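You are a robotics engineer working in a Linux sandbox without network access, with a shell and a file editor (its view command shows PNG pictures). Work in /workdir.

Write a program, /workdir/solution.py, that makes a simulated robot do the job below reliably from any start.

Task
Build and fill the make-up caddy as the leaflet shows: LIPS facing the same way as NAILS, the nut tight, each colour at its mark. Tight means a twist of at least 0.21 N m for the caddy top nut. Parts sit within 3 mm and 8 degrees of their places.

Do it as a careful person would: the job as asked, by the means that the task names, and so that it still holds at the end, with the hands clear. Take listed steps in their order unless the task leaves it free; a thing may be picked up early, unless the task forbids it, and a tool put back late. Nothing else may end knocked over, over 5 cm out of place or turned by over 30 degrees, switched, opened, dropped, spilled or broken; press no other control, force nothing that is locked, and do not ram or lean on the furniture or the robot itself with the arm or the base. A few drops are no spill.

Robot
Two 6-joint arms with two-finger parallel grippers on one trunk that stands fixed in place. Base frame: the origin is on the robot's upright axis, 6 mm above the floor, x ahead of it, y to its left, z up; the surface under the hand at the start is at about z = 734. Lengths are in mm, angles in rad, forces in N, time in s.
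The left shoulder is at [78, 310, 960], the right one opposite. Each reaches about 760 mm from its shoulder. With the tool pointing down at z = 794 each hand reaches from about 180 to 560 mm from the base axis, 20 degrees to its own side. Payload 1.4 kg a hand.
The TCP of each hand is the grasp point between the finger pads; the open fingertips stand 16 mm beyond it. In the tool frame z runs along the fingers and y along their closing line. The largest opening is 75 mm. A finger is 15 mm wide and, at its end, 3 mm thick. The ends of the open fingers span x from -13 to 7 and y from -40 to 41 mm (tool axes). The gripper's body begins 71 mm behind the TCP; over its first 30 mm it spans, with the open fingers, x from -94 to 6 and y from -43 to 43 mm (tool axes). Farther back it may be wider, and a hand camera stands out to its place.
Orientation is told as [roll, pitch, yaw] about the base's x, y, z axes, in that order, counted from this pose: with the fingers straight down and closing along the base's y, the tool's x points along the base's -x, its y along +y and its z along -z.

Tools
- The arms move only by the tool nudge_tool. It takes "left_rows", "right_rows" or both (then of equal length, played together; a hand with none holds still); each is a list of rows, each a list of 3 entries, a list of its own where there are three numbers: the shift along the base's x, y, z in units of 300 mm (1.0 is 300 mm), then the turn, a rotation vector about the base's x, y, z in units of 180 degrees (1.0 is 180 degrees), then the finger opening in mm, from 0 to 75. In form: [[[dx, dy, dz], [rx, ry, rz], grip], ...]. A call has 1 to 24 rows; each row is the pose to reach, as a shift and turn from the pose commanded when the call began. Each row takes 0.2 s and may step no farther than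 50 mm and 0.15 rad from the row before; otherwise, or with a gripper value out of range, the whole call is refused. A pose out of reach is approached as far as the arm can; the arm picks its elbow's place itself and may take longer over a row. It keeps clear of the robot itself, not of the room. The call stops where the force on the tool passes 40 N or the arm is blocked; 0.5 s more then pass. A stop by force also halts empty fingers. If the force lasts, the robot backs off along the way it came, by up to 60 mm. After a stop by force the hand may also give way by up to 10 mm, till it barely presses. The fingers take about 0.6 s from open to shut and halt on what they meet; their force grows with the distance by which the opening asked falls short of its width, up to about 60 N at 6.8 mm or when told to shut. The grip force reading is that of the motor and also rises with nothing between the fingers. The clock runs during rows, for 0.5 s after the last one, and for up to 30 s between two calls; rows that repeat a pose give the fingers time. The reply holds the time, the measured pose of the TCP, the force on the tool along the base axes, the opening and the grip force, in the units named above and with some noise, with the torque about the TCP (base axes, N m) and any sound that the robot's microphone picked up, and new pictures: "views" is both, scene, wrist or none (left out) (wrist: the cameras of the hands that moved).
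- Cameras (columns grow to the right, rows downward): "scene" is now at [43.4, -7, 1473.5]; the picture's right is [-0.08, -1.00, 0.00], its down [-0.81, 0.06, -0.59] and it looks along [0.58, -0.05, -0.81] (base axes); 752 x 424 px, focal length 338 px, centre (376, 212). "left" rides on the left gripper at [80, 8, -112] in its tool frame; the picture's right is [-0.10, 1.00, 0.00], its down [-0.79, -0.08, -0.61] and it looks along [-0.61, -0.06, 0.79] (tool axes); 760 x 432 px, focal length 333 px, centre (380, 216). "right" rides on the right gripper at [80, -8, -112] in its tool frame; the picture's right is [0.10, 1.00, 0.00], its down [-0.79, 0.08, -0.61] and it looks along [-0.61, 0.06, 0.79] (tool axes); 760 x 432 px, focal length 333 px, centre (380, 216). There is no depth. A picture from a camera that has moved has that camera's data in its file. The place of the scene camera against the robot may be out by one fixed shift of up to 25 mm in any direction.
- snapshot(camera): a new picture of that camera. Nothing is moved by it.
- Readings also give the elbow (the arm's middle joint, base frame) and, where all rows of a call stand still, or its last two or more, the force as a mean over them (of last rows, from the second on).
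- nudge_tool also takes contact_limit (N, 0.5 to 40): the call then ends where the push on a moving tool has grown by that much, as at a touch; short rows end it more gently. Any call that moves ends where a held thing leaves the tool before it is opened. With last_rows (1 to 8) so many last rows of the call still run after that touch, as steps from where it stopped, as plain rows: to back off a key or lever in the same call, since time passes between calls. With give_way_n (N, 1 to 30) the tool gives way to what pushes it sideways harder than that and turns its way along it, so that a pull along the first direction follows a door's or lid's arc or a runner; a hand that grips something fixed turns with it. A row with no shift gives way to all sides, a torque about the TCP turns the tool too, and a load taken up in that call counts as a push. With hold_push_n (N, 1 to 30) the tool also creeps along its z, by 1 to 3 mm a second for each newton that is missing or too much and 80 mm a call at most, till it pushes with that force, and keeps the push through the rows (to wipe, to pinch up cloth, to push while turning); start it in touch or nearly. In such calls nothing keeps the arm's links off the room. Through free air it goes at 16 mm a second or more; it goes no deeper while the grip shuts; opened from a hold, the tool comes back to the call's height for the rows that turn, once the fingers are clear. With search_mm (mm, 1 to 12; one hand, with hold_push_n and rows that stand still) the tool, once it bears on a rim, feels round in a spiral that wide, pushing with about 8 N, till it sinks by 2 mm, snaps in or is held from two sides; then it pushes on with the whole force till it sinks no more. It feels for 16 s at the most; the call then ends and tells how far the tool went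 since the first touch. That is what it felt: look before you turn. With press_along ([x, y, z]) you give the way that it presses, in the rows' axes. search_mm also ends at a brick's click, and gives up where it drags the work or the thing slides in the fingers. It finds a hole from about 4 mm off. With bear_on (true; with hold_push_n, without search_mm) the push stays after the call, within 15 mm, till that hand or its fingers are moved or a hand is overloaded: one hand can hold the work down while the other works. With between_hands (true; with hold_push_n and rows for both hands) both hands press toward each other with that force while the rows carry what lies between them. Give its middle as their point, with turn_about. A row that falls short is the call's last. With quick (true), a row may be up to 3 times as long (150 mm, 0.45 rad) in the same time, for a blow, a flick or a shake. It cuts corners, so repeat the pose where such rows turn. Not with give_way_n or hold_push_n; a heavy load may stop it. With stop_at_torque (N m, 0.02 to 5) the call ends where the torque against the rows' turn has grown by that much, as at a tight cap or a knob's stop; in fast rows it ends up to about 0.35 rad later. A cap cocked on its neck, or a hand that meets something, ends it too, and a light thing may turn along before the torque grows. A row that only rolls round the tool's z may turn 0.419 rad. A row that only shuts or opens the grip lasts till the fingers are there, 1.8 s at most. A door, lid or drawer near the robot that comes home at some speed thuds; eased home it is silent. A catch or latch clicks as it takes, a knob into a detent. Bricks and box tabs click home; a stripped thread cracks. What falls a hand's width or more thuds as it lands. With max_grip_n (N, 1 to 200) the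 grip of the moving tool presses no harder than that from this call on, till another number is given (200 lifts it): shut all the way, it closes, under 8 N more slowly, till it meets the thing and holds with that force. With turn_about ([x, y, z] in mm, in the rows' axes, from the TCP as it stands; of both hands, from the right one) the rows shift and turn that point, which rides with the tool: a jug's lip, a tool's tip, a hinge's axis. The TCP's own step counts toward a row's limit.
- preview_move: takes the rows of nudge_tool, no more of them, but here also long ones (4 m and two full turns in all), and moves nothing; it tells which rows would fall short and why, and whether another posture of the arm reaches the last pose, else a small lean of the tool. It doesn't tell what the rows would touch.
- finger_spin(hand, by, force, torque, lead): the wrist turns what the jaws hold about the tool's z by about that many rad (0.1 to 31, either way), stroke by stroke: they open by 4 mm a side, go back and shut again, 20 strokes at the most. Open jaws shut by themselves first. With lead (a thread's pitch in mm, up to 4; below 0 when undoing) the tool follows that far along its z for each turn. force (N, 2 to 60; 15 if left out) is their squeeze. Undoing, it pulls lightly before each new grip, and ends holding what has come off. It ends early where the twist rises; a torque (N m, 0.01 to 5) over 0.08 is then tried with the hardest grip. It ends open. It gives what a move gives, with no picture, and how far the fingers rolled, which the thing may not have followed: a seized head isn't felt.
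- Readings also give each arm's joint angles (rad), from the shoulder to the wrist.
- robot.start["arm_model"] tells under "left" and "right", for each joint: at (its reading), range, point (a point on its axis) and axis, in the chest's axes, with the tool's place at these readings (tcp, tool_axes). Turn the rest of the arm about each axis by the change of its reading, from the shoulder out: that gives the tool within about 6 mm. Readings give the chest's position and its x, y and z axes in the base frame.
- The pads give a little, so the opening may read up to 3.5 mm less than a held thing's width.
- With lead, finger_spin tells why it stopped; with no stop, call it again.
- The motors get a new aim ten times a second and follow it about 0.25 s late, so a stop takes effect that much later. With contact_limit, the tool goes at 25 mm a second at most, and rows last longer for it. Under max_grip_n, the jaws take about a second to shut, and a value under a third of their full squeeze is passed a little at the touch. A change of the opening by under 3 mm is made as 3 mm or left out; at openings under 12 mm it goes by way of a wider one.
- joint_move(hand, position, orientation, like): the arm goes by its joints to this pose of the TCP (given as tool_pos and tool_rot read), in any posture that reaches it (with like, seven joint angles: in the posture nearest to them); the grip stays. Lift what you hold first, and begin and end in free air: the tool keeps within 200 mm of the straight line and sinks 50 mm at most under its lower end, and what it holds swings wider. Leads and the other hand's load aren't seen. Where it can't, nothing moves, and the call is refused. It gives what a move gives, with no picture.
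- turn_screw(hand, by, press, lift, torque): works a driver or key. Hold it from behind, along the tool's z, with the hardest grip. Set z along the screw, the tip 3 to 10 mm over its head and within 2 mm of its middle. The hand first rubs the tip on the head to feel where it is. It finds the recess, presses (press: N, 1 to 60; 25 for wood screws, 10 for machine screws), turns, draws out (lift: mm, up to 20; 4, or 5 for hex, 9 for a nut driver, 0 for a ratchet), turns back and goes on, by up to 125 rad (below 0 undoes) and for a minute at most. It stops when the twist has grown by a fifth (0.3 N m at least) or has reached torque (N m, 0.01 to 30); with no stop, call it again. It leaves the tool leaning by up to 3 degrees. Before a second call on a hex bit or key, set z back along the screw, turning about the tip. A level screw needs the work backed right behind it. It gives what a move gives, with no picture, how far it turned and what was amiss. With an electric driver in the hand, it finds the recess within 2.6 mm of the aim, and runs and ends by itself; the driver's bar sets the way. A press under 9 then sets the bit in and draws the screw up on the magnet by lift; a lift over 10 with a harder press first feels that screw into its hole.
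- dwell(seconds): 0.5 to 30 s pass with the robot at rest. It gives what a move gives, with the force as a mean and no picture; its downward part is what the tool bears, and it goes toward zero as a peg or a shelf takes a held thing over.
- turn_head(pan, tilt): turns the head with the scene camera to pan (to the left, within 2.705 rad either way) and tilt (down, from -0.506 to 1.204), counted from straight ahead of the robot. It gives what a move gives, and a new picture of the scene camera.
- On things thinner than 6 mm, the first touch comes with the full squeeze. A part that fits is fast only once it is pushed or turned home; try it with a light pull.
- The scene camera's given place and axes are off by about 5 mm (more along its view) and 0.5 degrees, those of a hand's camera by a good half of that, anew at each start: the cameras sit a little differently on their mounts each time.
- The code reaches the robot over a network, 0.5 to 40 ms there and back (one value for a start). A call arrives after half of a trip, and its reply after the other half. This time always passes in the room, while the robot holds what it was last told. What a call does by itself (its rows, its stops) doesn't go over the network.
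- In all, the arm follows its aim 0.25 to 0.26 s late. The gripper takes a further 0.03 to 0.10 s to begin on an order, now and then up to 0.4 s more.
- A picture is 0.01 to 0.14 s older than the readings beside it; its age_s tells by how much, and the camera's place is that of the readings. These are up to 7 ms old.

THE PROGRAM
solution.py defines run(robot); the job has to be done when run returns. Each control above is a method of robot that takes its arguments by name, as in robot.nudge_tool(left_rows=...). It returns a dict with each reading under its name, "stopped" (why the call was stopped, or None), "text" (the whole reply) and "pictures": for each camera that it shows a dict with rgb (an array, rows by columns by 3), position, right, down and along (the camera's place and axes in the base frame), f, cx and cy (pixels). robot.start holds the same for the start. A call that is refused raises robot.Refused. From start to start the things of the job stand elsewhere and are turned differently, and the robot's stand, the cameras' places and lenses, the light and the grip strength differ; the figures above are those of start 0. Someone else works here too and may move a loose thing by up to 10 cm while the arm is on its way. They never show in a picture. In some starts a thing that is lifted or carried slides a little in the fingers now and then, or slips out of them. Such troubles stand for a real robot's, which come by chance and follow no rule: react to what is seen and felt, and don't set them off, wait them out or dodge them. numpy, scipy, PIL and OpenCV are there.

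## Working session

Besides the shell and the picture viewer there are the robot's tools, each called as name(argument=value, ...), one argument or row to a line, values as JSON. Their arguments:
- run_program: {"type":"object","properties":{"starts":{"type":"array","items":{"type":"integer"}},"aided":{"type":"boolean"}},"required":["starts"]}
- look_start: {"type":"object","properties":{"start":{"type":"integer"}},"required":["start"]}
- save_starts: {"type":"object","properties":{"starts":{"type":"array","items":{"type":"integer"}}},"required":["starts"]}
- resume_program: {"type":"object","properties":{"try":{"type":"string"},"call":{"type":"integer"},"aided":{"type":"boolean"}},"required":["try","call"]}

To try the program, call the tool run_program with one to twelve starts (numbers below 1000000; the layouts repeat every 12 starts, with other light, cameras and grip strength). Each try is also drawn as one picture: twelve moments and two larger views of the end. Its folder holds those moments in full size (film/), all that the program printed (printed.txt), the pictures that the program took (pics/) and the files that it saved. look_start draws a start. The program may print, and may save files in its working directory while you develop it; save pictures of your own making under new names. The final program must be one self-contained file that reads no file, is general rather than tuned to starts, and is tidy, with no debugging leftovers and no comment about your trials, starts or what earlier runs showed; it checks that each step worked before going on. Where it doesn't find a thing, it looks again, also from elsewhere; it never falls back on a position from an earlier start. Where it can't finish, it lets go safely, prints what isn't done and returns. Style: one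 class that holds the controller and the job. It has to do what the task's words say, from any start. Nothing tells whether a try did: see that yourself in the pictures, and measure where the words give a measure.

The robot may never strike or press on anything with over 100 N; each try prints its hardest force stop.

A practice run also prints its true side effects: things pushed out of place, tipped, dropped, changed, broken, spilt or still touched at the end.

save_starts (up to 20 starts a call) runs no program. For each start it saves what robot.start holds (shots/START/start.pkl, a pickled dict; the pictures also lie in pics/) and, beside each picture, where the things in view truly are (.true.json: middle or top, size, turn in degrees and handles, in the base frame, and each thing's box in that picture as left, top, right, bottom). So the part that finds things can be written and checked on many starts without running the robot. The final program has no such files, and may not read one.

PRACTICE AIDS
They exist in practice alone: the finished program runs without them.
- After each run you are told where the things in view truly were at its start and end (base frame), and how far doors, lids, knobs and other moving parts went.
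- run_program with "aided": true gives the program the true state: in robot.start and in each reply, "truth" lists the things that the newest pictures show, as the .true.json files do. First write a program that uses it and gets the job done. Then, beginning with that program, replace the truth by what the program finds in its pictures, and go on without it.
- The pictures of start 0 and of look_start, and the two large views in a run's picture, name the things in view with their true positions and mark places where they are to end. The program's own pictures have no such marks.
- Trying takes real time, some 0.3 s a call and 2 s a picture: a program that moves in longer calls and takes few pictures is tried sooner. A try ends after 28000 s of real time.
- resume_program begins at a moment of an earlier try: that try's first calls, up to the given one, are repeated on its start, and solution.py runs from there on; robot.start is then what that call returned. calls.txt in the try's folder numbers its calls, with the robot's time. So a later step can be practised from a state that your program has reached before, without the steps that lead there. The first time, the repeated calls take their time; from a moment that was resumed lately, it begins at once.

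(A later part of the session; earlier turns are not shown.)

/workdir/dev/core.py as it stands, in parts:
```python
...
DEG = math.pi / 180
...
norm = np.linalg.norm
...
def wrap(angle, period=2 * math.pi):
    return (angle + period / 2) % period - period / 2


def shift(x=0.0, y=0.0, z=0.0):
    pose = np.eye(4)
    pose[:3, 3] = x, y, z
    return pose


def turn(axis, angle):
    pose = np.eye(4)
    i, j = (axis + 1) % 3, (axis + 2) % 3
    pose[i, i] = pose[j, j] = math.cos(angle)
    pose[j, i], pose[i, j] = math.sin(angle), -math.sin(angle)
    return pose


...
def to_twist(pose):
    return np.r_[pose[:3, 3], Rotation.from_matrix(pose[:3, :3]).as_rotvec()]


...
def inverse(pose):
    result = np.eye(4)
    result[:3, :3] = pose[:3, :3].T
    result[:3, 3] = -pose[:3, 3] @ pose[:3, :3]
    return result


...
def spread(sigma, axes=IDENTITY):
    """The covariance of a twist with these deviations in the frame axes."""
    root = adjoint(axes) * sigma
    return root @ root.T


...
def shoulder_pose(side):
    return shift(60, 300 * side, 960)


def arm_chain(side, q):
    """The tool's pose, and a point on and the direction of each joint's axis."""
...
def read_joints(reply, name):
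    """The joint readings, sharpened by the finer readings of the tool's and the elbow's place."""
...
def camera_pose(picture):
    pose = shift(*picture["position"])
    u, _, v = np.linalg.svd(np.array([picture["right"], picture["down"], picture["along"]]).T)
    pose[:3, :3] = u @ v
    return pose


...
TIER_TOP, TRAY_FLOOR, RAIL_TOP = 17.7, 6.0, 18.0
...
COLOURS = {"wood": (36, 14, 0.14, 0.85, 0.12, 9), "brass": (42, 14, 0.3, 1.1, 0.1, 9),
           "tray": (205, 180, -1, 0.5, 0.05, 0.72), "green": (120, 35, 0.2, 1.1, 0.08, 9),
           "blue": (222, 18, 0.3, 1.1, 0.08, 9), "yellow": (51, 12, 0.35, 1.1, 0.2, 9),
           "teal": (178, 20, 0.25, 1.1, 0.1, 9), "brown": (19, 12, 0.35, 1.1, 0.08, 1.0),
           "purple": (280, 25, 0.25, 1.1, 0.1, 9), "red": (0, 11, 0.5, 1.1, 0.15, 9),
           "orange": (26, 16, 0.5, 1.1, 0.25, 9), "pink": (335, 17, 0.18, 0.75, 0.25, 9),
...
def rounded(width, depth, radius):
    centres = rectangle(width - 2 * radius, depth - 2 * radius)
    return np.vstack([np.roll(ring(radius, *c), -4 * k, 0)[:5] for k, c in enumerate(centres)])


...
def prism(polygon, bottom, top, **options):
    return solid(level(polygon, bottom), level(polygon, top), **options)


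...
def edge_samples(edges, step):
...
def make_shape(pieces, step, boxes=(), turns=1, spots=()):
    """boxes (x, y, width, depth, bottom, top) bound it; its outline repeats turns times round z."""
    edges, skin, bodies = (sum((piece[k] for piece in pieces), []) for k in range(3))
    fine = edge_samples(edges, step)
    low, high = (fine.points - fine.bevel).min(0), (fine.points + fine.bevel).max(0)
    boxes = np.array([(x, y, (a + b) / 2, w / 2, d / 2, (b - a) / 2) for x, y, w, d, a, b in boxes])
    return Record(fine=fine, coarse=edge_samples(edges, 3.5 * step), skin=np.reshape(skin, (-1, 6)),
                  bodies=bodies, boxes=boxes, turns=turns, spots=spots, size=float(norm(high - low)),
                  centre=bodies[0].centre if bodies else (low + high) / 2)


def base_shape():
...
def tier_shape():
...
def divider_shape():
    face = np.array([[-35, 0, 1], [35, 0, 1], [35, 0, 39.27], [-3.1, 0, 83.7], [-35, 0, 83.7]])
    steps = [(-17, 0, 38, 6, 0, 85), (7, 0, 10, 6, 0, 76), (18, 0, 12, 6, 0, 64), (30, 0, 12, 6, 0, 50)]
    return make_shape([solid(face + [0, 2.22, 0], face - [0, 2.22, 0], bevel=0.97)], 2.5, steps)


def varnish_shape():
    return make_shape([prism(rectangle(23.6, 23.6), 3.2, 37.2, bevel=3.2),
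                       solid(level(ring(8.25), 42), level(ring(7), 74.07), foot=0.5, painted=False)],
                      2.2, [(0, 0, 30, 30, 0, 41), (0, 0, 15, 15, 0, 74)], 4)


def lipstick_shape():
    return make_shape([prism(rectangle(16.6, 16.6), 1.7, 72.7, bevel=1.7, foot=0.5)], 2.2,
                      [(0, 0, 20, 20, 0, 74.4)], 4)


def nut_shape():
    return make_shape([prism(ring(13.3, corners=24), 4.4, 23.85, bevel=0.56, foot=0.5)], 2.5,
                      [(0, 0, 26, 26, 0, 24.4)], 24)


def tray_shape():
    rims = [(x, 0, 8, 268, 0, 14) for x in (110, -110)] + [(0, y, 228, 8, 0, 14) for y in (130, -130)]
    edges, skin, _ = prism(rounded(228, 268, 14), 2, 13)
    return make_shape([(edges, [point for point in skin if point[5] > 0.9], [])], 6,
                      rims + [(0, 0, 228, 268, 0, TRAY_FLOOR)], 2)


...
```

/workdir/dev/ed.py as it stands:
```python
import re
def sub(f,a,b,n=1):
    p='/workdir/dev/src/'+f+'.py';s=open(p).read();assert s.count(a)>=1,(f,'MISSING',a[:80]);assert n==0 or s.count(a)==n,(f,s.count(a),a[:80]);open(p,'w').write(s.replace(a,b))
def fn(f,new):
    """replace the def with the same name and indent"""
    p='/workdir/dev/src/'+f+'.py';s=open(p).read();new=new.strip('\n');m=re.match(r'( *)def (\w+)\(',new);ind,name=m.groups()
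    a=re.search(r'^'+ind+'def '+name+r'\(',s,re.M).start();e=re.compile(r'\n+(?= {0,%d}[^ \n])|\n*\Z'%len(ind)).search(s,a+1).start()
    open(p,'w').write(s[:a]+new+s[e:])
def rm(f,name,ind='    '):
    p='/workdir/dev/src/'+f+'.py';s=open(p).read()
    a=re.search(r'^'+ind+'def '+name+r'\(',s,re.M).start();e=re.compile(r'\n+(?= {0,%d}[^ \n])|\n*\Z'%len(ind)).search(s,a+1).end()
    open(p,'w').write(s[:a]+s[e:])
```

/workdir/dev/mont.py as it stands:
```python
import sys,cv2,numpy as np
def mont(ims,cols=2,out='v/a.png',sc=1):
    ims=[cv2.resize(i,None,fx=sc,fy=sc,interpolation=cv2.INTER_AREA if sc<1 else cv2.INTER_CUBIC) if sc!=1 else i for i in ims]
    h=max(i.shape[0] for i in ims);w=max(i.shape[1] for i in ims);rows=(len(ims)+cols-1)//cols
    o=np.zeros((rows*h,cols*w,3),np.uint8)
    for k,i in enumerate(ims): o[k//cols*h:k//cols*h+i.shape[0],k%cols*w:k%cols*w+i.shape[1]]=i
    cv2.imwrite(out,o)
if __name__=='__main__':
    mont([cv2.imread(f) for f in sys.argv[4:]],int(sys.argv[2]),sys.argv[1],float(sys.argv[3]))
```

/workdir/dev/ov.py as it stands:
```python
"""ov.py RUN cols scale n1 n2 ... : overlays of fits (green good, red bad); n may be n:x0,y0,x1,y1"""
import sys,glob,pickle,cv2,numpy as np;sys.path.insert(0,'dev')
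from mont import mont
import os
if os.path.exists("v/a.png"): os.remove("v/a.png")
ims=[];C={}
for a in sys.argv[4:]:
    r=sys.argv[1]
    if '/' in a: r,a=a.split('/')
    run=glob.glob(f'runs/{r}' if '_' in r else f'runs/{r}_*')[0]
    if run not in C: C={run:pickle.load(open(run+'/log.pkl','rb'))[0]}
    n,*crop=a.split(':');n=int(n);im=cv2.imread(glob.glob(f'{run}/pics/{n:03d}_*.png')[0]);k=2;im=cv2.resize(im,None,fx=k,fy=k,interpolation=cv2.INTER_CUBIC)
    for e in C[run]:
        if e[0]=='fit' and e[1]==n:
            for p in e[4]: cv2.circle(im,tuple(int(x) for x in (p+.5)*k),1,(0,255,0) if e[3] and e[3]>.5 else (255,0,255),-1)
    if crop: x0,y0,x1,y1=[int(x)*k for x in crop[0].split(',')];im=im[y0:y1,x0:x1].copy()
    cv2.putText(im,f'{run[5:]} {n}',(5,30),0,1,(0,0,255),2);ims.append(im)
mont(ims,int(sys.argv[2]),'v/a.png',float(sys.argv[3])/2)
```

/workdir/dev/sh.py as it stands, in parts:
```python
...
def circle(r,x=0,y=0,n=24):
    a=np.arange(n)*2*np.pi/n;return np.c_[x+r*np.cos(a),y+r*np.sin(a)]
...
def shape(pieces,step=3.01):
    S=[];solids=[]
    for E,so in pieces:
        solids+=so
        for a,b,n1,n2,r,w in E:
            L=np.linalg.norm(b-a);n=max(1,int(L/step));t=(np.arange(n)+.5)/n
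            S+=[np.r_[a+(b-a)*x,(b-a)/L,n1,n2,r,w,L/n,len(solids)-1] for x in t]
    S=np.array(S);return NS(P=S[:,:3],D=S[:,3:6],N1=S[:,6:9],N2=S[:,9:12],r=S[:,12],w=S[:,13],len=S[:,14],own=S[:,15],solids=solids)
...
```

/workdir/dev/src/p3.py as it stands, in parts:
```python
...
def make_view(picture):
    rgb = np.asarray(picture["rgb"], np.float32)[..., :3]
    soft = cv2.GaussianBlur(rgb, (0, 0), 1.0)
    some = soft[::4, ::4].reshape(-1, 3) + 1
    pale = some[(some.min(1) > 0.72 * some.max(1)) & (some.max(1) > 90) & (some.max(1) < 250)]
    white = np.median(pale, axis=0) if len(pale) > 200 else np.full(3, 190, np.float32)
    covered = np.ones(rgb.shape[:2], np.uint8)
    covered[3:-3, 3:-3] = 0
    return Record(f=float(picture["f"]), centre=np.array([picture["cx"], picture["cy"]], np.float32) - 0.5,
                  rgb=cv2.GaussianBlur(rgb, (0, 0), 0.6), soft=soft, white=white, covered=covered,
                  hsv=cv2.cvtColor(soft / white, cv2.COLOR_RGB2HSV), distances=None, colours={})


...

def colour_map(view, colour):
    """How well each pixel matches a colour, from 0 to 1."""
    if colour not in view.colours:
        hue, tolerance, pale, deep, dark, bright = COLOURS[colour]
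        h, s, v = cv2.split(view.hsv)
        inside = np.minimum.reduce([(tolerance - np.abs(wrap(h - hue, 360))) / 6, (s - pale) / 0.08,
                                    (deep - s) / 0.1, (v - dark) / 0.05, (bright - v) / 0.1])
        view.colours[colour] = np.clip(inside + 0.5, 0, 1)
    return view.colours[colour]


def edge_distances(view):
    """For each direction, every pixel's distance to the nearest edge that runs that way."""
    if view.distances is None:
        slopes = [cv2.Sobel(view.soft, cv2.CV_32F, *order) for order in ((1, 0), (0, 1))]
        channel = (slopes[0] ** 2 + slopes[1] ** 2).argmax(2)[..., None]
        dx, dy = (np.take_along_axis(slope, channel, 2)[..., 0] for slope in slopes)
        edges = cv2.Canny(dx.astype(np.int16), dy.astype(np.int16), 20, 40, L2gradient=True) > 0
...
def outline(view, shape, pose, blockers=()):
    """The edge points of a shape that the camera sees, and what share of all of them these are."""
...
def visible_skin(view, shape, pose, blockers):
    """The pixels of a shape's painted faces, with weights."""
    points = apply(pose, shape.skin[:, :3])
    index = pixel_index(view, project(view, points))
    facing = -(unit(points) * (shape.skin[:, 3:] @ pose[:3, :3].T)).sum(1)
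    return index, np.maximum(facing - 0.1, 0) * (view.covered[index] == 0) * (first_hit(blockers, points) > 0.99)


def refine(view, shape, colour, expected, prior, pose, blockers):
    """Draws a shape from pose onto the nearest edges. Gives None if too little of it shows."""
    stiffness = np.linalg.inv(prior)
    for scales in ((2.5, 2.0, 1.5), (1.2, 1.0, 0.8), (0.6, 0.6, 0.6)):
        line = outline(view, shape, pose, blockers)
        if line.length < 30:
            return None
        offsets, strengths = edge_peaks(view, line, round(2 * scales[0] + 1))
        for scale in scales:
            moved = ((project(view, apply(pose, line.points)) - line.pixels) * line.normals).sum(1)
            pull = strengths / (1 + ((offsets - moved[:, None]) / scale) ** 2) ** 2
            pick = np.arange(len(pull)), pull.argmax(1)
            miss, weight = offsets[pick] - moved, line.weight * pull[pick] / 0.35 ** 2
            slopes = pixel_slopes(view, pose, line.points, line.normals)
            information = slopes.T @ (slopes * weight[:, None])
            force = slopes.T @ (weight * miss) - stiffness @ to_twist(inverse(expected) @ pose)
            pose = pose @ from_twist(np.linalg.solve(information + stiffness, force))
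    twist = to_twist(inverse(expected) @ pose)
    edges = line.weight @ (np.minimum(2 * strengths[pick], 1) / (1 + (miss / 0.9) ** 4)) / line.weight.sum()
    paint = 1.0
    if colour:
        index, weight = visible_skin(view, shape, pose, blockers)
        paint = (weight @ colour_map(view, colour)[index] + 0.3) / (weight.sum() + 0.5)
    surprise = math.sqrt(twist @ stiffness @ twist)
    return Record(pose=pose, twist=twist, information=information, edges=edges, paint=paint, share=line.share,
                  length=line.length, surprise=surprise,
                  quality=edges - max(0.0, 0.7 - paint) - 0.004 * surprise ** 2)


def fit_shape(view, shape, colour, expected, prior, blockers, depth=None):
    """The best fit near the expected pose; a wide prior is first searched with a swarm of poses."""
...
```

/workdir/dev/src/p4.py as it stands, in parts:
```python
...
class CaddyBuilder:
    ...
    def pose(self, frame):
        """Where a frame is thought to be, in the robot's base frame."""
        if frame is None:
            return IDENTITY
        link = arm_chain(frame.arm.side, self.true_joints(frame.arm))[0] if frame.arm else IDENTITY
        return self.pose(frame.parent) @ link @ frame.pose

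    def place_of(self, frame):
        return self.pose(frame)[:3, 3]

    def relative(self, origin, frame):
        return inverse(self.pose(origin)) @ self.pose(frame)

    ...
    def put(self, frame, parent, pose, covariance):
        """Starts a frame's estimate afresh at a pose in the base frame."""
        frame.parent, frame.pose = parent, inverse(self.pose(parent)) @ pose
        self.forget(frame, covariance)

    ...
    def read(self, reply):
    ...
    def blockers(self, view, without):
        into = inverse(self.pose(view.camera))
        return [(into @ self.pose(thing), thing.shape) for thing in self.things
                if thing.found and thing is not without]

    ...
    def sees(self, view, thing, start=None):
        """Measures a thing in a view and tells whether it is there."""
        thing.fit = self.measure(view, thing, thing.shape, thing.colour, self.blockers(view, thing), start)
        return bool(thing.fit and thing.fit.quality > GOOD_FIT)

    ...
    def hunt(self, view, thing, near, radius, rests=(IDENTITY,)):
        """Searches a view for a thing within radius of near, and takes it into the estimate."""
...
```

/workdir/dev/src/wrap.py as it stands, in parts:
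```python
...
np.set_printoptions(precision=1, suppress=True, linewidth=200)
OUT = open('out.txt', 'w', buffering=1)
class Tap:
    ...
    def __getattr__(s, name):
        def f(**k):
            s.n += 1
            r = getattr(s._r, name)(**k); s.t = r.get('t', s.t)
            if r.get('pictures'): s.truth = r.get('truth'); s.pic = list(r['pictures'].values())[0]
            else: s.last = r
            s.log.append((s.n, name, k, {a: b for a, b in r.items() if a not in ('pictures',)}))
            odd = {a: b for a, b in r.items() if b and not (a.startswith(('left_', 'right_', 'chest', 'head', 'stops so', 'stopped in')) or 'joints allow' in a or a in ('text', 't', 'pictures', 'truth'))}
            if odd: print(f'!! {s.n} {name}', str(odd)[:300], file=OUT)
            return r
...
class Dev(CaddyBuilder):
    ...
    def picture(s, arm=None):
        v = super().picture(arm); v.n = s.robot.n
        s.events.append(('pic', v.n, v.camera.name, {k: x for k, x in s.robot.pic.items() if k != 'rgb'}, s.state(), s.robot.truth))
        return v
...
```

```bash
cd /workdir && cat > dev/rp.py <<'EOF'
"""offline replay helpers: from rp import *; d,view=restore('009_start0',21); view=advance(d,23)"""
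import sys,glob,json,io,os;sys.path.insert(0,'/workdir/dev')
os.environ['OMP_NUM_THREADS']='1';os.environ['OPENBLAS_NUM_THREADS']='1'
os.system('cd /workdir; cat dev/src/p[0-9].py dev/src/wrap.py > /tmp/all%d.py'%os.getpid())
exec(compile(open('/tmp/all%d.py'%os.getpid()).read().replace("OUT = open('out.txt', 'w', buffering=1)","OUT = sys.stdout"),'/tmp/all%d.py'%os.getpid(),'exec'))
from mont import mont
SH=dict(base=base_shape(),tray=tray_shape(),divider=divider_shape(),tier=tier_shape(),nut=nut_shape(),lipstick=lipstick_shape(),varnish=varnish_shape())
@lru_cache(2)
def load(run): return pickle.load(open(f'/workdir/runs/{run}/log.pkl','rb'))
def pics(run): return {e[1]:e for e in load(run)[0] if e[0]=='pic'}
def mk(run,st,n,quiet):
    d=Dev.__new__(Dev);d.__dict__.update(copy.deepcopy(st));d.events=[];d.robot=Record(n=n,t=0,truth=None);d.runname=run
    for t in d.things: t.shape=SH[t.kind]
    d.state=lambda:None
    if quiet: d.say=lambda *a:None
    return d
def getview(d,e):
    pic=dict(e[3],rgb=cv2.imread(glob.glob(f'/workdir/runs/{d.runname}/pics/{e[1]:03d}_*.png')[0])[:,:,::-1]);d.robot.n=e[1];d.robot.pic=pic;d.robot.snapshot=lambda camera:{'pictures':{camera:pic}}
    return d.picture({'left':d.arms[0],'right':d.arms[1]}.get(e[2]))
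def restore(run,n=None,quiet=False):
    if n is None: return mk(run,load(run)[0][-1][2],0,quiet)
    e=pics(run)[n];d=mk(run,e[4],n,quiet);return d,getview(d,e)
def advance(d,n):
    e=pics(d.runname)[n]
    for k,name,a,r in load(d.runname)[1]:
        if d.robot.n<k<n: d.read(r)
    for a,b in zip(d.arms,e[4]['arms']): a.command=b.command;a.opening=b.opening
    return getview(d,e)
def truth(start):
    T={}
    for f in glob.glob(f'/workdir/shots/{start%12}/pics/*.true.json')+glob.glob(f'/workdir/runs/00[389]_start{start%12}/pics/*.true.json'):
        for t in json.load(open(f))['things']: T[t['name'],round(t['centre'][0]/8) if 'divider' in t['name'] else 0]=t
    return list(T.values())
def draw(d,view,things=None,k=2,crop=None,poses=()):
    im=cv2.resize(np.ascontiguousarray(d.robot.pic['rgb'][:,:,::-1]),None,fx=k,fy=k,interpolation=cv2.INTER_CUBIC)
    for t,P in [(t,d.relative(view.camera,t)) for t in (d.things if things is None else things) if t.found]+list(poses):
        for p in outline(view,t.shape,P,d.blockers(view,t)).pixels: cv2.circle(im,tuple(int(x) for x in (p+.5)*k),1,(0,255,0),-1)
    if crop: im=im[crop[1]*k:crop[3]*k,crop[0]*k:crop[2]*k]
    return im
EOF
for s in 0 4 9; do grep -h 'hunt.*True\|BAD\|!!' runs/009_start$s/out.txt | cut -c1-80 | sed 's/ t[0-9]*\]/]/;s/hunt //;s/True //'; done | head -100; ls runs/009_start0/pics | head -8
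```

```text
[4] base 0.97 [527.1 -44.7 739. ] yaw -16.1 tilt 0.0
[4] tray 0.8 [ 521.6 -355.4  744.5] yaw 88.6 tilt 0.4
[43] brown lipstick 0.86 [ 440.3 -276.4  744.5] yaw 87.8 tilt 0.3
[43] purple lipstick 0.87 [ 497.2 -408.8  744.3] yaw -2.5 tilt 0.3
[43] red lipstick 0.95 [ 439.8 -342.1  744.1] yaw -1.3 tilt 1.0
[43]   . r orange lipstick  q0.48 e0.48 p0.94 sh1.00 s0.8 d3.2 r7.1 BAD
[43] beige lipstick 0.59 [ 478.9 -344.   744.1] yaw 87.3 tilt 0.1
[43] green varnish 0.86 [ 623.9 -322.1  744.1] yaw -6.4 tilt 0.3
[43] blue varnish 0.86 [ 621.7 -421.9  743.9] yaw 13.9 tilt 0.2
[43] yellow varnish 0.59 [ 575.6 -270.2  743.9] yaw -14.2 tilt 0.4
[43] teal varnish 0.8 [ 573.  -370.4  744. ] yaw 6.1 tilt 0.1
[45]   . r beige lipstick   q0.12 e0.44 p0.41 sh1.00 s2.6 d1.0 r0.6 BAD
[45]   . r teal varnish     q0.32 e0.80 p0.22 sh0.93 s1.5 d0.2 r0.9 BAD
[45] orange lipstick 0.87 [ 500.6 -277.5  743.8] yaw -3.3 tilt 0.6
[47]   . r beige lipstick   q0.17 e0.48 p0.41 sh1.00 s2.4 d1.0 r0.8 BAD
[47] pink lipstick 0.63 [ 434.3 -387.8  743.8] yaw 16.5 tilt 0.2
[49]   . r green varnish    q0.21 e0.75 p0.16 sh1.00 s1.3 d0.3 r0.2 BAD
[53]   . r base             q0.44 e0.48 p0.67 sh0.03 s1.7 d2.0 r0.2 BAD
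[53]   . r green varnish    q0.15 e0.44 p0.43 sh0.92 s2.3 d1.0 r0.4 BAD
[53]   . r blue varnish     q0.28 e0.28 p0.86 sh0.83 s1.2 d0.9 r0.1 BAD
[4] base 0.85 [519.9 -49.3 735.3] yaw -106.9 tilt 0.0
[4] tray 0.64 [ 585.4 -360.9  731.2] yaw 6.2 tilt 2.5
[20] divider 0.54 [201.  -49.6 730.6] yaw -90.1 tilt 0.1
[43] brown lipstick 0.88 [ 497.8 -268.5  736.7] yaw 4.8 tilt 0.9
[43] purple lipstick 0.88 [ 569.1 -394.1  736.8] yaw 4.9 tilt 0.5
[43] red lipstick 0.91 [ 501.3 -333.5  737.7] yaw 5.6 tilt 0.9
[43] orange lipstick 0.6 [ 539.1 -272.6  737.5] yaw 18.8 tilt 0.2
[43] beige lipstick 0.77 [ 542.4 -328.7  737.4] yaw 4.8 tilt 0.2
[43] green varnish 0.92 [ 684.9 -292.7  737.4] yaw -0.5 tilt 0.3
[43] blue varnish 0.8 [ 694.4 -392.5  737.4] yaw 19.6 tilt 0.1
[43] yellow varnish 0.64 [ 631.3 -246.9  737.5] yaw -6.9 tilt 0.1
[43] teal varnish 0.74 [ 639.5 -346.9  737.6] yaw 13.3 tilt 0.2
[45]   . r orange lipstick  q0.30 e0.35 p0.67 sh1.00 s2.1 d0.9 r0.2 BAD
[45]   . r beige lipstick   q0.28 e0.52 p0.47 sh1.00 s2.0 d0.8 r0.2 BAD
[45]   . r teal varnish     q0.39 e0.85 p0.26 sh0.83 s2.0 d0.4 r0.3 BAD
[45] pink lipstick 0.99 [ 510.1 -396.9  737.5] yaw 4.9 tilt 0.1
[47]   . r orange lipstick  q0.10 e0.19 p0.62 sh0.57 s0.3 d0.1 r0.1 BAD
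[47]   . r beige lipstick   q0.30 e0.49 p0.52 sh1.00 s0.8 d0.1 r0.3 BAD
[49]   . r orange lipstick  q0.04 e0.20 p0.54 sh1.00 s1.3 d0.6 r0.4 BAD
[49]   . r beige lipstick   q0.24 e0.57 p0.46 sh0.48 s4.5 d1.8 r1.7 BAD
[53]   . r green varnish    q0.20 e0.37 p0.55 sh1.00 s2.6 d1.9 r0.1 BAD
[53]   . r blue varnish     q0.11 e0.26 p0.56 sh1.00 s1.5 d1.0 r0.1 BAD
[53]   . r yellow varnish   q0.26 e0.82 p0.17 sh0.47 s2.9 d2.5 r0.2 BAD
[53]   . r teal varnish     q0.33 e0.80 p0.32 sh0.55 s4.8 d3.8 r0.4 BAD
[4] base 0.97 [474.8 -62.6 737.4] yaw 109.5 tilt 0.0
[4] tray 0.88 [ 574.4 -296.8  742.2] yaw 102.0 tilt 0.1
[4] tray 0.72 [443.9 290.4 731.9] yaw 109.9 tilt 2.6
[21] divider 0.91 [438.  319.7 739.7] yaw -69.1 tilt 0.1
[21] divider 0.89 [405.4 307.1 739.5] yaw -69.2 tilt 0.1
[21] divider 0.58 [577.8 241.9 739.2] yaw 13.8 tilt 0.9
[21] divider 0.98 [372.7 294.6 739.3] yaw -69.2 tilt 0.1
[21] tier 0.82 [569.4 202.3 750.7] yaw 13.4 tilt 17.8
[21] nut 0.94 [421.8 206.7 739.4] yaw 4.7 tilt 0.2
[23]   . l divider          q0.33 e0.40 p0.63 sh0.48 s1.1 d0.9 r0.1 BAD
[25]   . l divider          q0.31 e0.32 p0.88 sh0.36 s1.5 d0.7 r0.1 BAD
[27]   . l divider          q0.41 e0.41 p0.71 sh0.48 s0.6 d0.2 r0.2 BAD
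[29]   . l divider          q0.16 e0.17 p0.92 sh0.77 s1.3 d0.7 r0.1 BAD
[49] brown lipstick 0.89 [ 488.1 -252.   736.7] yaw 12.5 tilt 0.3
[49] purple lipstick 0.87 [ 573.6 -367.6  736.7] yaw 10.1 tilt 0.5
[49] red lipstick 0.9 [ 502.3 -316.6  736.5] yaw 11.7 tilt 1.0
[49] orange lipstick 0.55 [ 528.6 -248.4  736.6] yaw 20.5 tilt 0.2
[49] pink lipstick 0.93 [ 515.  -380.   736.6] yaw 11.4 tilt 0.8
[49] beige lipstick 0.76 [ 560.2 -303.4  736.5] yaw 9.1 tilt 0.1
[49] green varnish 0.78 [ 677.5 -253.7  736.5] yaw 7.9 tilt 0.1
[49] blue varnish 0.78 [ 698.4 -351.9  736.5] yaw 27.1 tilt 0.2
[49] yellow varnish 0.67 [ 618.6 -214.7  736.6] yaw 0.0 tilt 0.1
[49] teal varnish 0.73 [ 638.7 -312.8  736.6] yaw 19.9 tilt 0.1
[51]   . r orange lipstick  q-0.08 e0.26 p0.37 sh1.00 s2.2 d0.9 r1.1 BAD
[51]   . r beige lipstick   q0.29 e0.88 p0.12 sh1.00 s1.5 d0.3 r0.6 BAD
[53]   . r orange lipstick  q-0.25 e0.19 p0.26 sh0.74 s0.9 d0.3 r0.9 BAD
[55]   . r orange lipstick  q-0.03 e0.27 p0.40 sh0.79 s0.9 d0.3 r0.3 BAD
[55]   . r beige lipstick   q0.28 e0.94 p0.05 sh0.61 s2.2 d0.6 r0.7 BAD
[57]   . r yellow varnish   q0.37 e0.75 p0.32 sh0.64 s1.0 d0.3 r0.1 BAD
000_left.json
000_left.png
000_right.json
000_right.png
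000_scene.json
000_scene.png
003_scene.json
003_scene.png
```

```bash
cd /workdir && python3 dev/ov.py 009_start0 3 1.25 4:130,80,560,330 009_start4/4:130,80,560,330 43:170,0,600,250 45:170,0,600,250 49:170,0,600,250 009_start9/51:170,0,600,250
```

```text
Traceback (most recent call last):
  File "/workdir/dev/ov.py", line 12, in <module>
    n,*crop=a.split(':');n=int(n);im=cv2.imread(glob.glob(f'{run}/pics/{n:03d}_*.png')[0]);k=2;im=cv2.resize(im,None,fx=k,fy=k,interpolation=cv2.INTER_CUBIC)
                                                ~~~~~~~~~~~~~~~~~~~~~~~~~~~~~~~~~~~~~~^^^
IndexError: list index out of range
```

View /workdir/v/a.png

```text
The path /workdir/v/a.png does not exist. Please provide a valid path.
```

```bash
cd /workdir && ls runs/009_start0/pics | grep png | tr '\n' ' '; head -12 runs/009_start0/calls.txt | cut -c1-80
```

```text
000_left.png 000_right.png 000_scene.png 003_scene.png 004_scene.png 006_left.png 009_left.png 011_left.png 013_left.png 017_left.png 019_left.png 022_left.png 023_left.png 024_left.png 025_left.png 026_left.png 027_left.png 029_left.png 033_right.png 035_right.png 038_right.png 040_right.png 043_right.png 046_right.png 048_right.png 051_right.png 053_right.png 056_right.png 058_right.png 061_right.png 063_right.png 1 1.6 s nudge_tool
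2 3.3 s nudge_tool
3 4.4 s turn_head
4 4.4 s snapshot
5 9.3 s nudge_tool
6 9.4 s snapshot
7 10.5 s nudge_tool
8 10.5 s snapshot
9 12.1 s nudge_tool
10 12.2 s snapshot
11 13.5 s nudge_tool
12 13.5 s snapshot
```

```bash
cd /workdir && cat >> dev/mont.py <<'EOF'
def picfile(run,n):
    import glob,os
    calls=[int(l.split()[0]) for l in open(run+'/calls.txt') if 'snapshot' in l or 'turn_head' in l]
    fs=sorted((int(os.path.basename(f).split('_')[0]),f) for f in glob.glob(run+'/pics/*.png'))
    return fs[len(fs)-len(calls)+calls.index(n)][1]
EOF
sed -i "s/glob.glob(f'{run}\/pics\/{n:03d}_\*.png')\[0\]/picfile(run,n)/; s/from mont import mont/from mont import mont,picfile/" dev/ov.py
sed -i "s/glob.glob(f'\/workdir\/runs\/{d.runname}\/pics\/{e\[1\]:03d}_\*.png')\[0\]/picfile('\/workdir\/runs\/'+d.runname,e[1])/; s/from mont import mont/from mont import mont,picfile/" dev/rp.py
python3 dev/ov.py 009_start0 3 1.25 4:130,80,560,330 009_start4/4:130,80,560,330 43:170,0,600,250 45:170,0,600,250 49:170,0,600,250 009_start9/51:170,0,600,250
```

```text
(no output)
```

View /workdir/v/a.png

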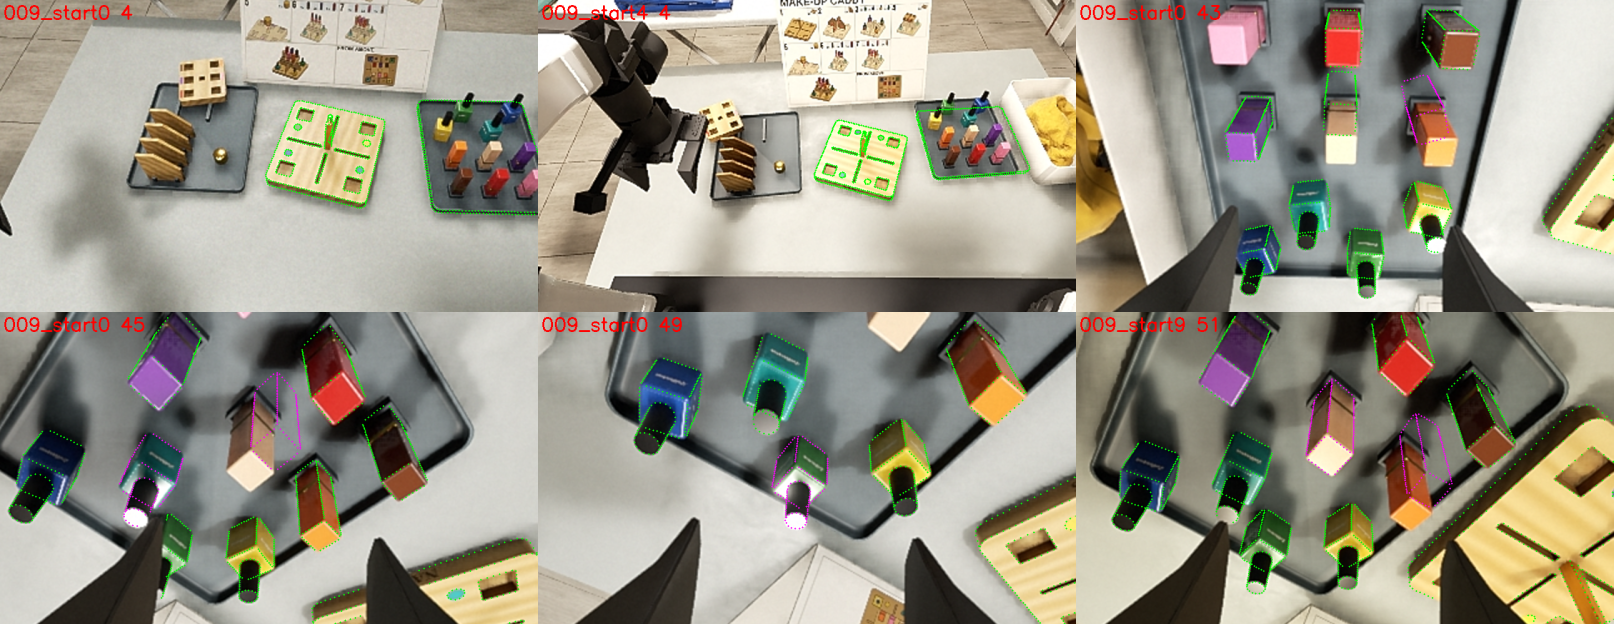

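```bash
cd /workdir/dev && python3 - <<'EOF'
from ed import *
fn('p2','''
def tray_shape(width, depth):
    boxes = [(0, 0, width, depth, 0, TRAY_FLOOR)]
    for sign in (1, -1):
        boxes += [(sign * (width / 2 - 4), 0, 8, depth, 0, 14), (0, sign * (depth / 2 - 4), width, 8, 0, 14)]
    edges, skin, _ = prism(rounded(width, depth, 14), 2, 13)
    return make_shape([(edges, [point for point in skin if point[5] > 0.9], [])], 6, boxes, 2)
''')
EOF
cd .. && sed -i 's/tray=tray_shape()/tray=tray_shape(228,268)/' dev/rp.py && cat > dev/t2.py <<'EOF'
from rp import *
for s in (0,1,4,8,9,10):
    d,v=restore(f'009_start{s}',4,True);T=truth(s);d.hunt(v,d.base,np.array([500.,0,740]),700)
    b=[t for t in T if 'base' in t['name']][0];off=d.place_of(d.base)-np.r_[b['centre'][:2],0]
    dv=min([t for t in T if 'divider' in t['name']],key=lambda t:t['centre'][0]);lp=[t for t in T if 'beige' in t['name']][0]
    for t,o in((dv,(43,107)),(lp,(-1,30))):
        P=shift(*(np.r_[t['centre'][:2],0]+off))@turn(Z,t['yaw']*DEG)@shift(*o);E=inverse(d.pose(d.scene))@P;R=[]
        pr=spread([10,10,1,.003,.003,.02]);f0=fit_shape(v,tray_shape(228,268),'tray',E,pr,[])
        for w in range(204,250,4):
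            for dd in range(236,290,4):
                f=refine(v,tray_shape(w,dd),'tray',E,pr,f0.pose,[]);R.append((round(f.edges,2),w,dd,round(f.paint,2),f.twist[:2]))
        R.sort(key=lambda r:-r[0]);print(s,t['name'][:9],round(f0.edges,2),round(f0.share,2),*[f'{r[0]} {r[1]}x{r[2]}' for r in R[:4]],*R[0][3:])
EOF
python3 dev/t2.py
```

```text
0 caddy div 0.86 1.0 0.93 232x272 0.92 232x268 0.9 224x272 0.89 224x268 0.24 [-5.2  8.5]
0 beige squ 0.95 1.0 0.95 228x268 0.95 228x272 0.93 232x272 0.92 232x268 0.53 [ 1.  -0.8]
1 caddy div 0.95 1.0 0.96 228x272 0.95 216x272 0.95 228x268 0.95 232x272 0.04 [-3.3  1.2]
1 beige squ 0.55 0.71 0.8 216x236 0.8 220x236 0.79 212x236 0.78 236x236 0.54 [ -4.5 -11. ]
4 caddy div 0.95 1.0 0.95 228x268 0.95 232x268 0.94 216x268 0.94 216x272 0.16 [-1.4  4.1]
4 beige squ 0.9 1.0 0.91 228x272 0.91 232x268 0.91 232x272 0.9 228x268 0.39 [2.8 1.9]
8 caddy div 0.92 1.0 0.96 216x260 0.95 232x272 0.94 224x272 0.93 228x272 0.28 [-3.4  5.3]
8 beige squ 0.94 1.0 0.95 220x272 0.94 220x268 0.93 228x268 0.93 228x272 0.46 [-1.6  0.3]
9 caddy div 0.91 0.96 0.92 220x268 0.91 228x268 0.91 228x272 0.9 216x268 0.51 [-0.7  3.5]
9 beige squ 0.95 1.0 0.96 220x272 0.96 228x268 0.96 228x272 0.95 220x268 0.61 [-2.4  3.5]
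10 caddy div 0.9 1.0 0.95 232x260 0.95 232x272 0.94 216x260 0.94 224x260 0.11 [-5.6  1.4]
10 beige squ 0.94 1.0 0.94 220x268 0.94 228x268 0.94 228x272 0.93 220x272 0.35 [-2.9  0.8]
```

```bash
cd /workdir/dev && python3 - <<'EOF'
from ed import *
sub('p2','def tray_shape(width, depth):','def tray_shape(width=229, depth=270):')
sub('p3','''    white = np.median(pale, axis=0) if len(pale) > 200 else np.full(3, 190, np.float32)
''','''    pale = pale[np.argsort(-pale[:, 1])[:len(pale) // 3]]
    white = np.median(pale, axis=0) if len(pale) > 100 else np.full(3, 200, np.float32)
''')
sub('p3','''                  hsv=cv2.cvtColor(soft / white, cv2.COLOR_RGB2HSV), distances=None, colours={})''','''                  distances=None, colours={})''')
fn('p3','''
def colour_map(view, colour):
    """How well each pixel matches a colour, from 0 to 1. Glare gives one half."""
    if colour not in view.colours:
        hue, tolerance, pale, deep, dark, bright = COLOURS[colour]
        typical = cv2.cvtColor(np.float32([[[hue, max(pale + deep, 0) / 2, 1]]]), cv2.COLOR_HSV2RGB)
        rgb, burnt = view.soft / view.white, view.soft > 240
        unburnt = np.clip(typical * np.maximum.reduce(cv2.split(rgb / typical)), rgb, 1.4 * rgb)
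        match = 0.5 * np.logical_and.reduce(cv2.split((view.soft > 228).astype(np.uint8)))
        for h, s, v in (cv2.split(cv2.cvtColor(image, cv2.COLOR_RGB2HSV))
                        for image in (rgb, np.where(burnt, unburnt, rgb))):
            inside = np.minimum.reduce([(tolerance - np.abs(wrap(h - hue, 360))) / 6, (s - pale) / 0.08,
                                        (deep - s) / 0.1, (v - dark) / 0.05, (bright - v) / 0.1])
            match = np.clip(inside + 0.5, match, 1)
        view.colours[colour] = match
    return view.colours[colour]
''')
sub('p2','''    fine = edge_samples(edges, step)
''','''    fine, skin = edge_samples(edges, step), np.reshape(skin, (-1, 6))
    for body in bodies:
        skin = skin[((skin[:, :3] + 3 * skin[:, 3:]) @ body.normals.T - body.offsets).max(1) > 1]
''')
sub('p2','skin=np.reshape(skin, (-1, 6)),','skin=skin,')
sub('p3','max(0.0, 0.7 - paint)','max(0.0, 0.55 - paint)')
EOF
cd .. && cat > dev/t3.py <<'EOF'
from rp import *
import collections
C=collections.defaultdict(list)
for s in (0,1,4,8,9,10):
    run=f'009_start{s}';ns=[n for n,e in pics(run).items() if e[2]=='right'][7:];d,v=restore(run,ns[0],True);T=truth(s)
    b=[t for t in T if 'base' in t['name']][0];off=d.place_of(d.base)-np.r_[b['centre'][:2],-6]
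    for t in d.things:
        if t is not d.base: t.found=False
    for t in d.lipsticks+d.varnishes:
        u=[x for x in T if x['name'].startswith(t.colour)][0];d.put(t,d.table,shift(*(np.r_[u['centre'][:2],0]+off))@turn(Z,u['yaw']*DEG),spread([4,4,.5,.01,.01,.03]));t.found=True
    for i,n in enumerate(ns):
        if i: v=advance(d,n)
        d.sees(v,d.base)
        for t in d.lipsticks+d.varnishes:
            d.sees(v,t);f=t.fit
            if f and f.share>.6:
                ix,w=visible_skin(v,t.shape,f.pose,d.blockers(v,t));px=v.soft[ix];top=t.shape.skin[:,5]>.9;o=[]
                for m in (top,~top):
                    m=m&(w>.1)
                    o+=list(cv2.cvtColor(np.float32([[np.median(px[m],0)/v.white]]),cv2.COLOR_RGB2HSV)[0,0]) if m.sum()>2 else [np.nan]*3
                for k in(0,3): o[k]=wrap(o[k]-COLOURS[t.colour][0],360)+COLOURS[t.colour][0]
                C[t.colour].append([f.edges,f.paint]+o)
np.set_printoptions(precision=2)
for c,a in C.items():
    a=np.array(a);print(f'{c:7s}',len(a),*[f'{n}'+str(np.nanpercentile(a[:,k],[0,50,100]).round(0 if n[-1]=='h' else 2)) for k,n in enumerate('e p Th Ts Tv Sh Ss Sv'.split())])
EOF
python3 dev/t3.py
```

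```text
Traceback (most recent call last):
  File "/workdir/dev/t3.py", line 13, in <module>
    d.sees(v,d.base)
    ~~~~~~^^^^^^^^^^
  File "/tmp/all2383.py", line 804, in sees
    thing.fit = self.measure(view, thing, thing.shape, thing.colour, self.blockers(view, thing), start)
                ~~~~~~~~~~~~^^^^^^^^^^^^^^^^^^^^^^^^^^^^^^^^^^^^^^^^^^^^^^^^^^^^^^^^^^^^^^^^^^^^^^^^^^^
  File "/tmp/all2383.py", line 1100, in measure
    e = s.relative(view.camera, frame); f = super().measure(view, frame, shape, colour, blockers, start)
                                            ~~~~~~~~~~~~~~~^^^^^^^^^^^^^^^^^^^^^^^^^^^^^^^^^^^^^^^^^^^^^
  File "/tmp/all2383.py", line 787, in measure
    fit = fit_shape(view, shape, colour, expected, prior, blockers)
  File "/tmp/all2383.py", line 617, in fit_shape
    rates = rate_poses(view, shape, colour, expected @ from_twist(swarm), scale, depth)
  File "/tmp/all2383.py", line 513, in rate_poses
    match = np.where(points[..., Z] < depth[index] + 3, colour_map(view, colour)[index], 0.5)
                                                        ~~~~~~~~~~^^^^^^^^^^^^^^
  File "/tmp/all2383.py", line 444, in colour_map
    unburnt = np.clip(typical * np.maximum.reduce(cv2.split(rgb / typical)), rgb, 1.4 * rgb)
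                      ~~~~~~~~^~~~~~~~~~~~~~~~~~~~~~~~~~~~~~~~~~~~~~~~~~~~~
ValueError: operands could not be broadcast together with shapes (1,1,3) (432,760) 
```

```bash
cd /workdir && sed -i 's/np.maximum.reduce(cv2.split(rgb \/ typical)), rgb/np.maximum.reduce(cv2.split(rgb \/ typical))[..., None], rgb/' dev/src/p3.py && python3 dev/t3.py 2>&1 | tail -12
```

```text
brown   12 e[0.79 0.87 0.92] p[0.89 0.95 0.98] Th[16. 19. 19.] Ts[0.5  0.66 0.71] Tv[0.62 0.67 0.75] Sh[-4. 11. 19.] Ss[0.2  0.62 0.84] Sv[0.12 0.17 0.38]
purple  24 e[0.66 0.86 0.94] p[0.99 0.99 0.99] Th[273. 276. 281.] Ts[0.4  0.59 0.65] Tv[0.47 0.86 0.99] Sh[270. 276. 281.] Ss[0.51 0.58 0.7 ] Sv[0.32 0.41 0.59]
red     18 e[0.82 0.9  0.97] p[0.96 0.99 0.99] Th[2. 3. 3.] Ts[0.69 0.81 0.85] Tv[0.94 1.04 1.08] Sh[-3.  0.  2.] Ss[0.65 0.73 0.88] Sv[0.28 0.6  0.72]
orange  23 e[0.81 0.89 0.99] p[0.45 0.97 0.99] Th[-140.   36.   62.] Ts[0.02 0.68 0.74] Tv[1.04 1.13 1.27] Sh[13. 18. 21.] Ss[0.67 0.79 0.89] Sv[0.44 0.62 0.88]
pink    15 e[0.81 0.94 0.98] p[0.9  0.99 0.99] Th[319. 331. 350.] Ts[0.18 0.27 0.56] Tv[0.46 1.09 1.18] Sh[338. 343. 351.] Ss[0.38 0.45 0.64] Sv[0.39 0.86 0.95]
beige   24 e[0.83 0.9  0.97] p[0.06 0.81 0.99] Th[-140.   36.  107.] Ts[0.03 0.14 0.28] Tv[0.99 1.12 1.25] Sh[15. 25. 30.] Ss[0.28 0.41 0.47] Sv[0.41 0.73 0.86]
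green   33 e[0.37 0.84 0.93] p[0.35 0.84 0.91] Th[106. 115. 218.] Ts[0.02 0.55 0.61] Tv[0.46 0.6  1.21] Sh[111. 119. 138.] Ss[0.33 0.48 0.63] Sv[0.27 0.37 0.45]
blue    32 e[0.26 0.84 0.9 ] p[0.8  0.85 0.94] Th[219. 221. 230.] Ts[0.66 0.77 0.83] Tv[0.24 0.44 0.76] Sh[212. 222. 229.] Ss[0.59 0.67 0.86] Sv[0.13 0.32 0.66]
yellow  29 e[0.75 0.84 0.91] p[0.4  0.82 0.87] Th[42. 50. 55.] Ts[0.08 0.73 0.79] Tv[0.36 0.99 1.05] Sh[40. 44. 47.] Ss[0.52 0.68 0.76] Sv[0.5  0.58 0.9 ]
teal    30 e[0.74 0.84 0.9 ] p[0.5  0.84 0.9 ] Th[174. 180. 185.] Ts[0.09 0.76 0.81] Tv[0.31 0.54 0.81] Sh[176. 180. 185.] Ss[0.47 0.64 0.8 ] Sv[0.23 0.39 0.52]
```

```bash
cd /workdir && grep '^\[53' runs/009_start0/out.txt runs/009_start4/out.txt | cut -c26-; python3 dev/ov.py 009_start0 2 1 53 009_start4/53
```

```text
53 t71]   . r base             q0.44 e0.48 p0.67 sh0.03 s1.7 d2.0 r0.2 BAD
53 t71]   . r green varnish    q0.15 e0.44 p0.43 sh0.92 s2.3 d1.0 r0.4 BAD
53 t71]   . r blue varnish     q0.28 e0.28 p0.86 sh0.83 s1.2 d0.9 r0.1 BAD
53 t71]   . r yellow varnish   q0.60 e0.77 p0.60 sh0.10 s4.2 d3.4 r0.3 
53 t69]   . r green varnish    q0.20 e0.37 p0.55 sh1.00 s2.6 d1.9 r0.1 BAD
53 t69]   . r blue varnish     q0.11 e0.26 p0.56 sh1.00 s1.5 d1.0 r0.1 BAD
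53 t69]   . r yellow varnish   q0.26 e0.82 p0.17 sh0.47 s2.9 d2.5 r0.2 BAD
53 t69]   . r teal varnish     q0.33 e0.80 p0.32 sh0.55 s4.8 d3.8 r0.4 BAD
```

View /workdir/v/a.png

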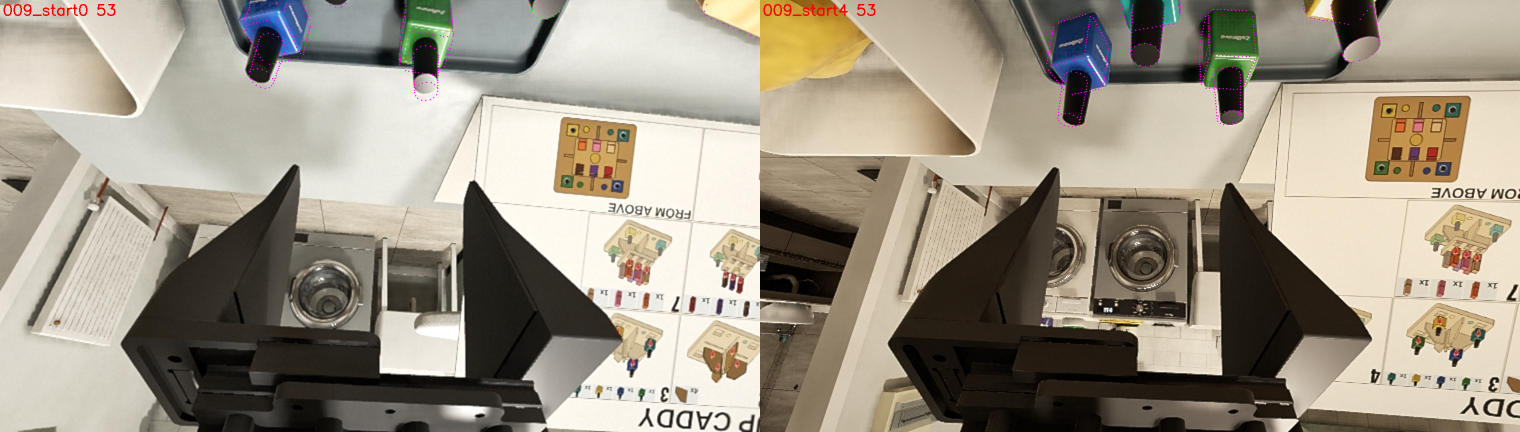

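```bash
cd /workdir && cat > dev/t4.py <<'EOF'
from rp import *
for s in (0,4,9):
    run=f'009_start{s}';m={};o=[]
    st=pickle.load(open(f'shots/{s}/start.pkl','rb'))
    for n,e in pics(run).items():
        if e[2]=='scene': continue
        a=e[4]['arms'][e[2]=='right'];M=inverse(shoulder_pose(a.side)@arm_chain(a.side,read_joints(st,a.name))[0])@camera_pose(st['pictures'][a.name])
        t=to_twist(inverse(shoulder_pose(a.side)@arm_chain(a.side,a.q)[0]@M)@camera_pose(e[3]));o.append(f'{n}:{norm(t[:3]):.1f}/{norm(t[3:])*1e3:.0f}')
        if n>42 and s<9: print(n,a.q,(a.q-a.command)*1e3,a.offsets*1e3)
    print(*o)
print(e[3])
EOF
python3 dev/t4.py
```

```text
43 [-0.1  0.8  0.8  1.5  1.6  0. ] [  0.8  36.9 -41.6  18.1  16.2   5.7] [  1.8   2.6   4.4  44.   19.6 -17.3]
45 [-0.1  0.6  1.3  1.1  1.4 -0.8] [ 4.  17.3 -7.   5.1  9.9  2.6] [ 8.5  4.1  0.4 52.5 14.2 -8.5]
47 [-0.1  0.6  1.3  1.1  1.7  0.8] [-4.  11.9  4.1 -1.8 -7.3 -9.9] [10.2  3.3 -1.5 54.3 14.3 -7.8]
49 [-0.1  1.   0.6  1.3  1.5 -0.5] [  4.4 -27.5  35.3 -22.8  12.    8. ] [10.8  2.7  2.1 50.8 12.8 -7.6]
51 [-0.1  1.   0.5  1.4  1.6  0.5] [ -2.3  11.  -45.3  23.8  -6.8  -8.1] [  7.2   5.7  -6.5  56.5  13.5 -12.6]
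53 [-0.1  1.   0.6  1.   1.6  0. ] [ -4.2  21.2 -21.7  17.6  14.2   3.2] [  4.1   9.7 -13.6  65.5  14.  -13.7]
6:0.3/2 8:0.3/2 10:0.3/1 12:0.6/2 15:0.3/1 17:0.2/2 19:0.2/0 20:0.2/0 21:0.2/0 22:0.2/0 23:0.2/0 24:0.2/0 25:0.2/0 28:0.1/3 30:0.1/3 32:0.3/4 34:0.3/3 37:0.3/3 39:0.2/1 41:0.1/2 43:0.6/2 45:0.2/4 47:0.2/3 49:0.3/1 51:0.1/2 53:0.1/3
43 [-0.1  0.7  0.9  1.3  1.6 -0. ] [-0.7 12.8  9.5 -5.6  7.9  7. ] [  2.5  -0.7  -1.  -34.7  15.4   9. ]
45 [-0.1  0.9  0.8  1.4  1.4 -0.8] [  3.3 -20.6  21.3 -10.   10.2   3.5] [  2.7   2.3  -1.8 -30.8   9.    8. ]
47 [-0.1  0.9  0.8  1.4  1.7  0.8] [-7.2 -1.7 -7.5  4.6 -6.8 -8.4] [  2.7   2.5  -0.3 -31.3   8.2   8.3]
49 [-0.1  1.   0.6  1.2  1.5 -0.5] [  1.  -26.7  29.5  -3.7  10.    8. ] [ -0.    3.1  -0.3 -32.1   6.5   8.9]
51 [-0.1  1.   0.6  1.2  1.7  0.5] [ -3.8  -2.8  24.6 -15.5  -4.8  -4.5] [  2.8   3.6   5.5 -35.9   7.    8.2]
53 [-0.1  1.   0.7  0.9  1.6 -0. ] [ 1.5 10.6 -8.4  9.2 10.8  7.1] [  2.6   4.5   6.2 -36.2   6.5   8.3]
6:0.3/2 8:0.2/2 10:0.2/2 12:0.1/1 15:0.5/2 17:0.3/2 19:0.5/2 20:0.5/2 21:0.5/2 22:0.5/2 23:0.5/2 24:0.5/2 25:0.5/2 28:0.2/3 30:0.2/3 32:0.5/3 34:0.5/2 37:0.2/2 39:0.6/6 41:0.2/1 43:0.5/2 45:0.3/2 47:0.2/3 49:0.3/2 51:0.2/1 53:0.3/1
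6:0.7/2 8:0.7/2 10:0.4/3 12:0.5/3 15:0.6/2 17:0.2/3 19:0.6/1 21:0.6/2 23:0.6/3 25:0.3/1 27:0.6/1 29:0.5/2 31:0.5/2 34:0.2/1 36:0.2/1 38:0.2/1 40:0.1/2 43:0.2/2 45:0.2/2 47:0.3/1 49:0.3/2 51:0.2/1 53:0.3/1 55:0.4/2 57:0.3/1 59:0.3/1
{'position': array([ 527.7, -309.8,  956.2]), 'right': array([-0.1,  1. , -0.1]), 'down': array([0.3, 0.1, 0.9]), 'along': array([ 0.9,  0.1, -0.3]), 'f': 333.0, 'cx': 380.0, 'cy': 216.0, 'age_s': 0.038}
```

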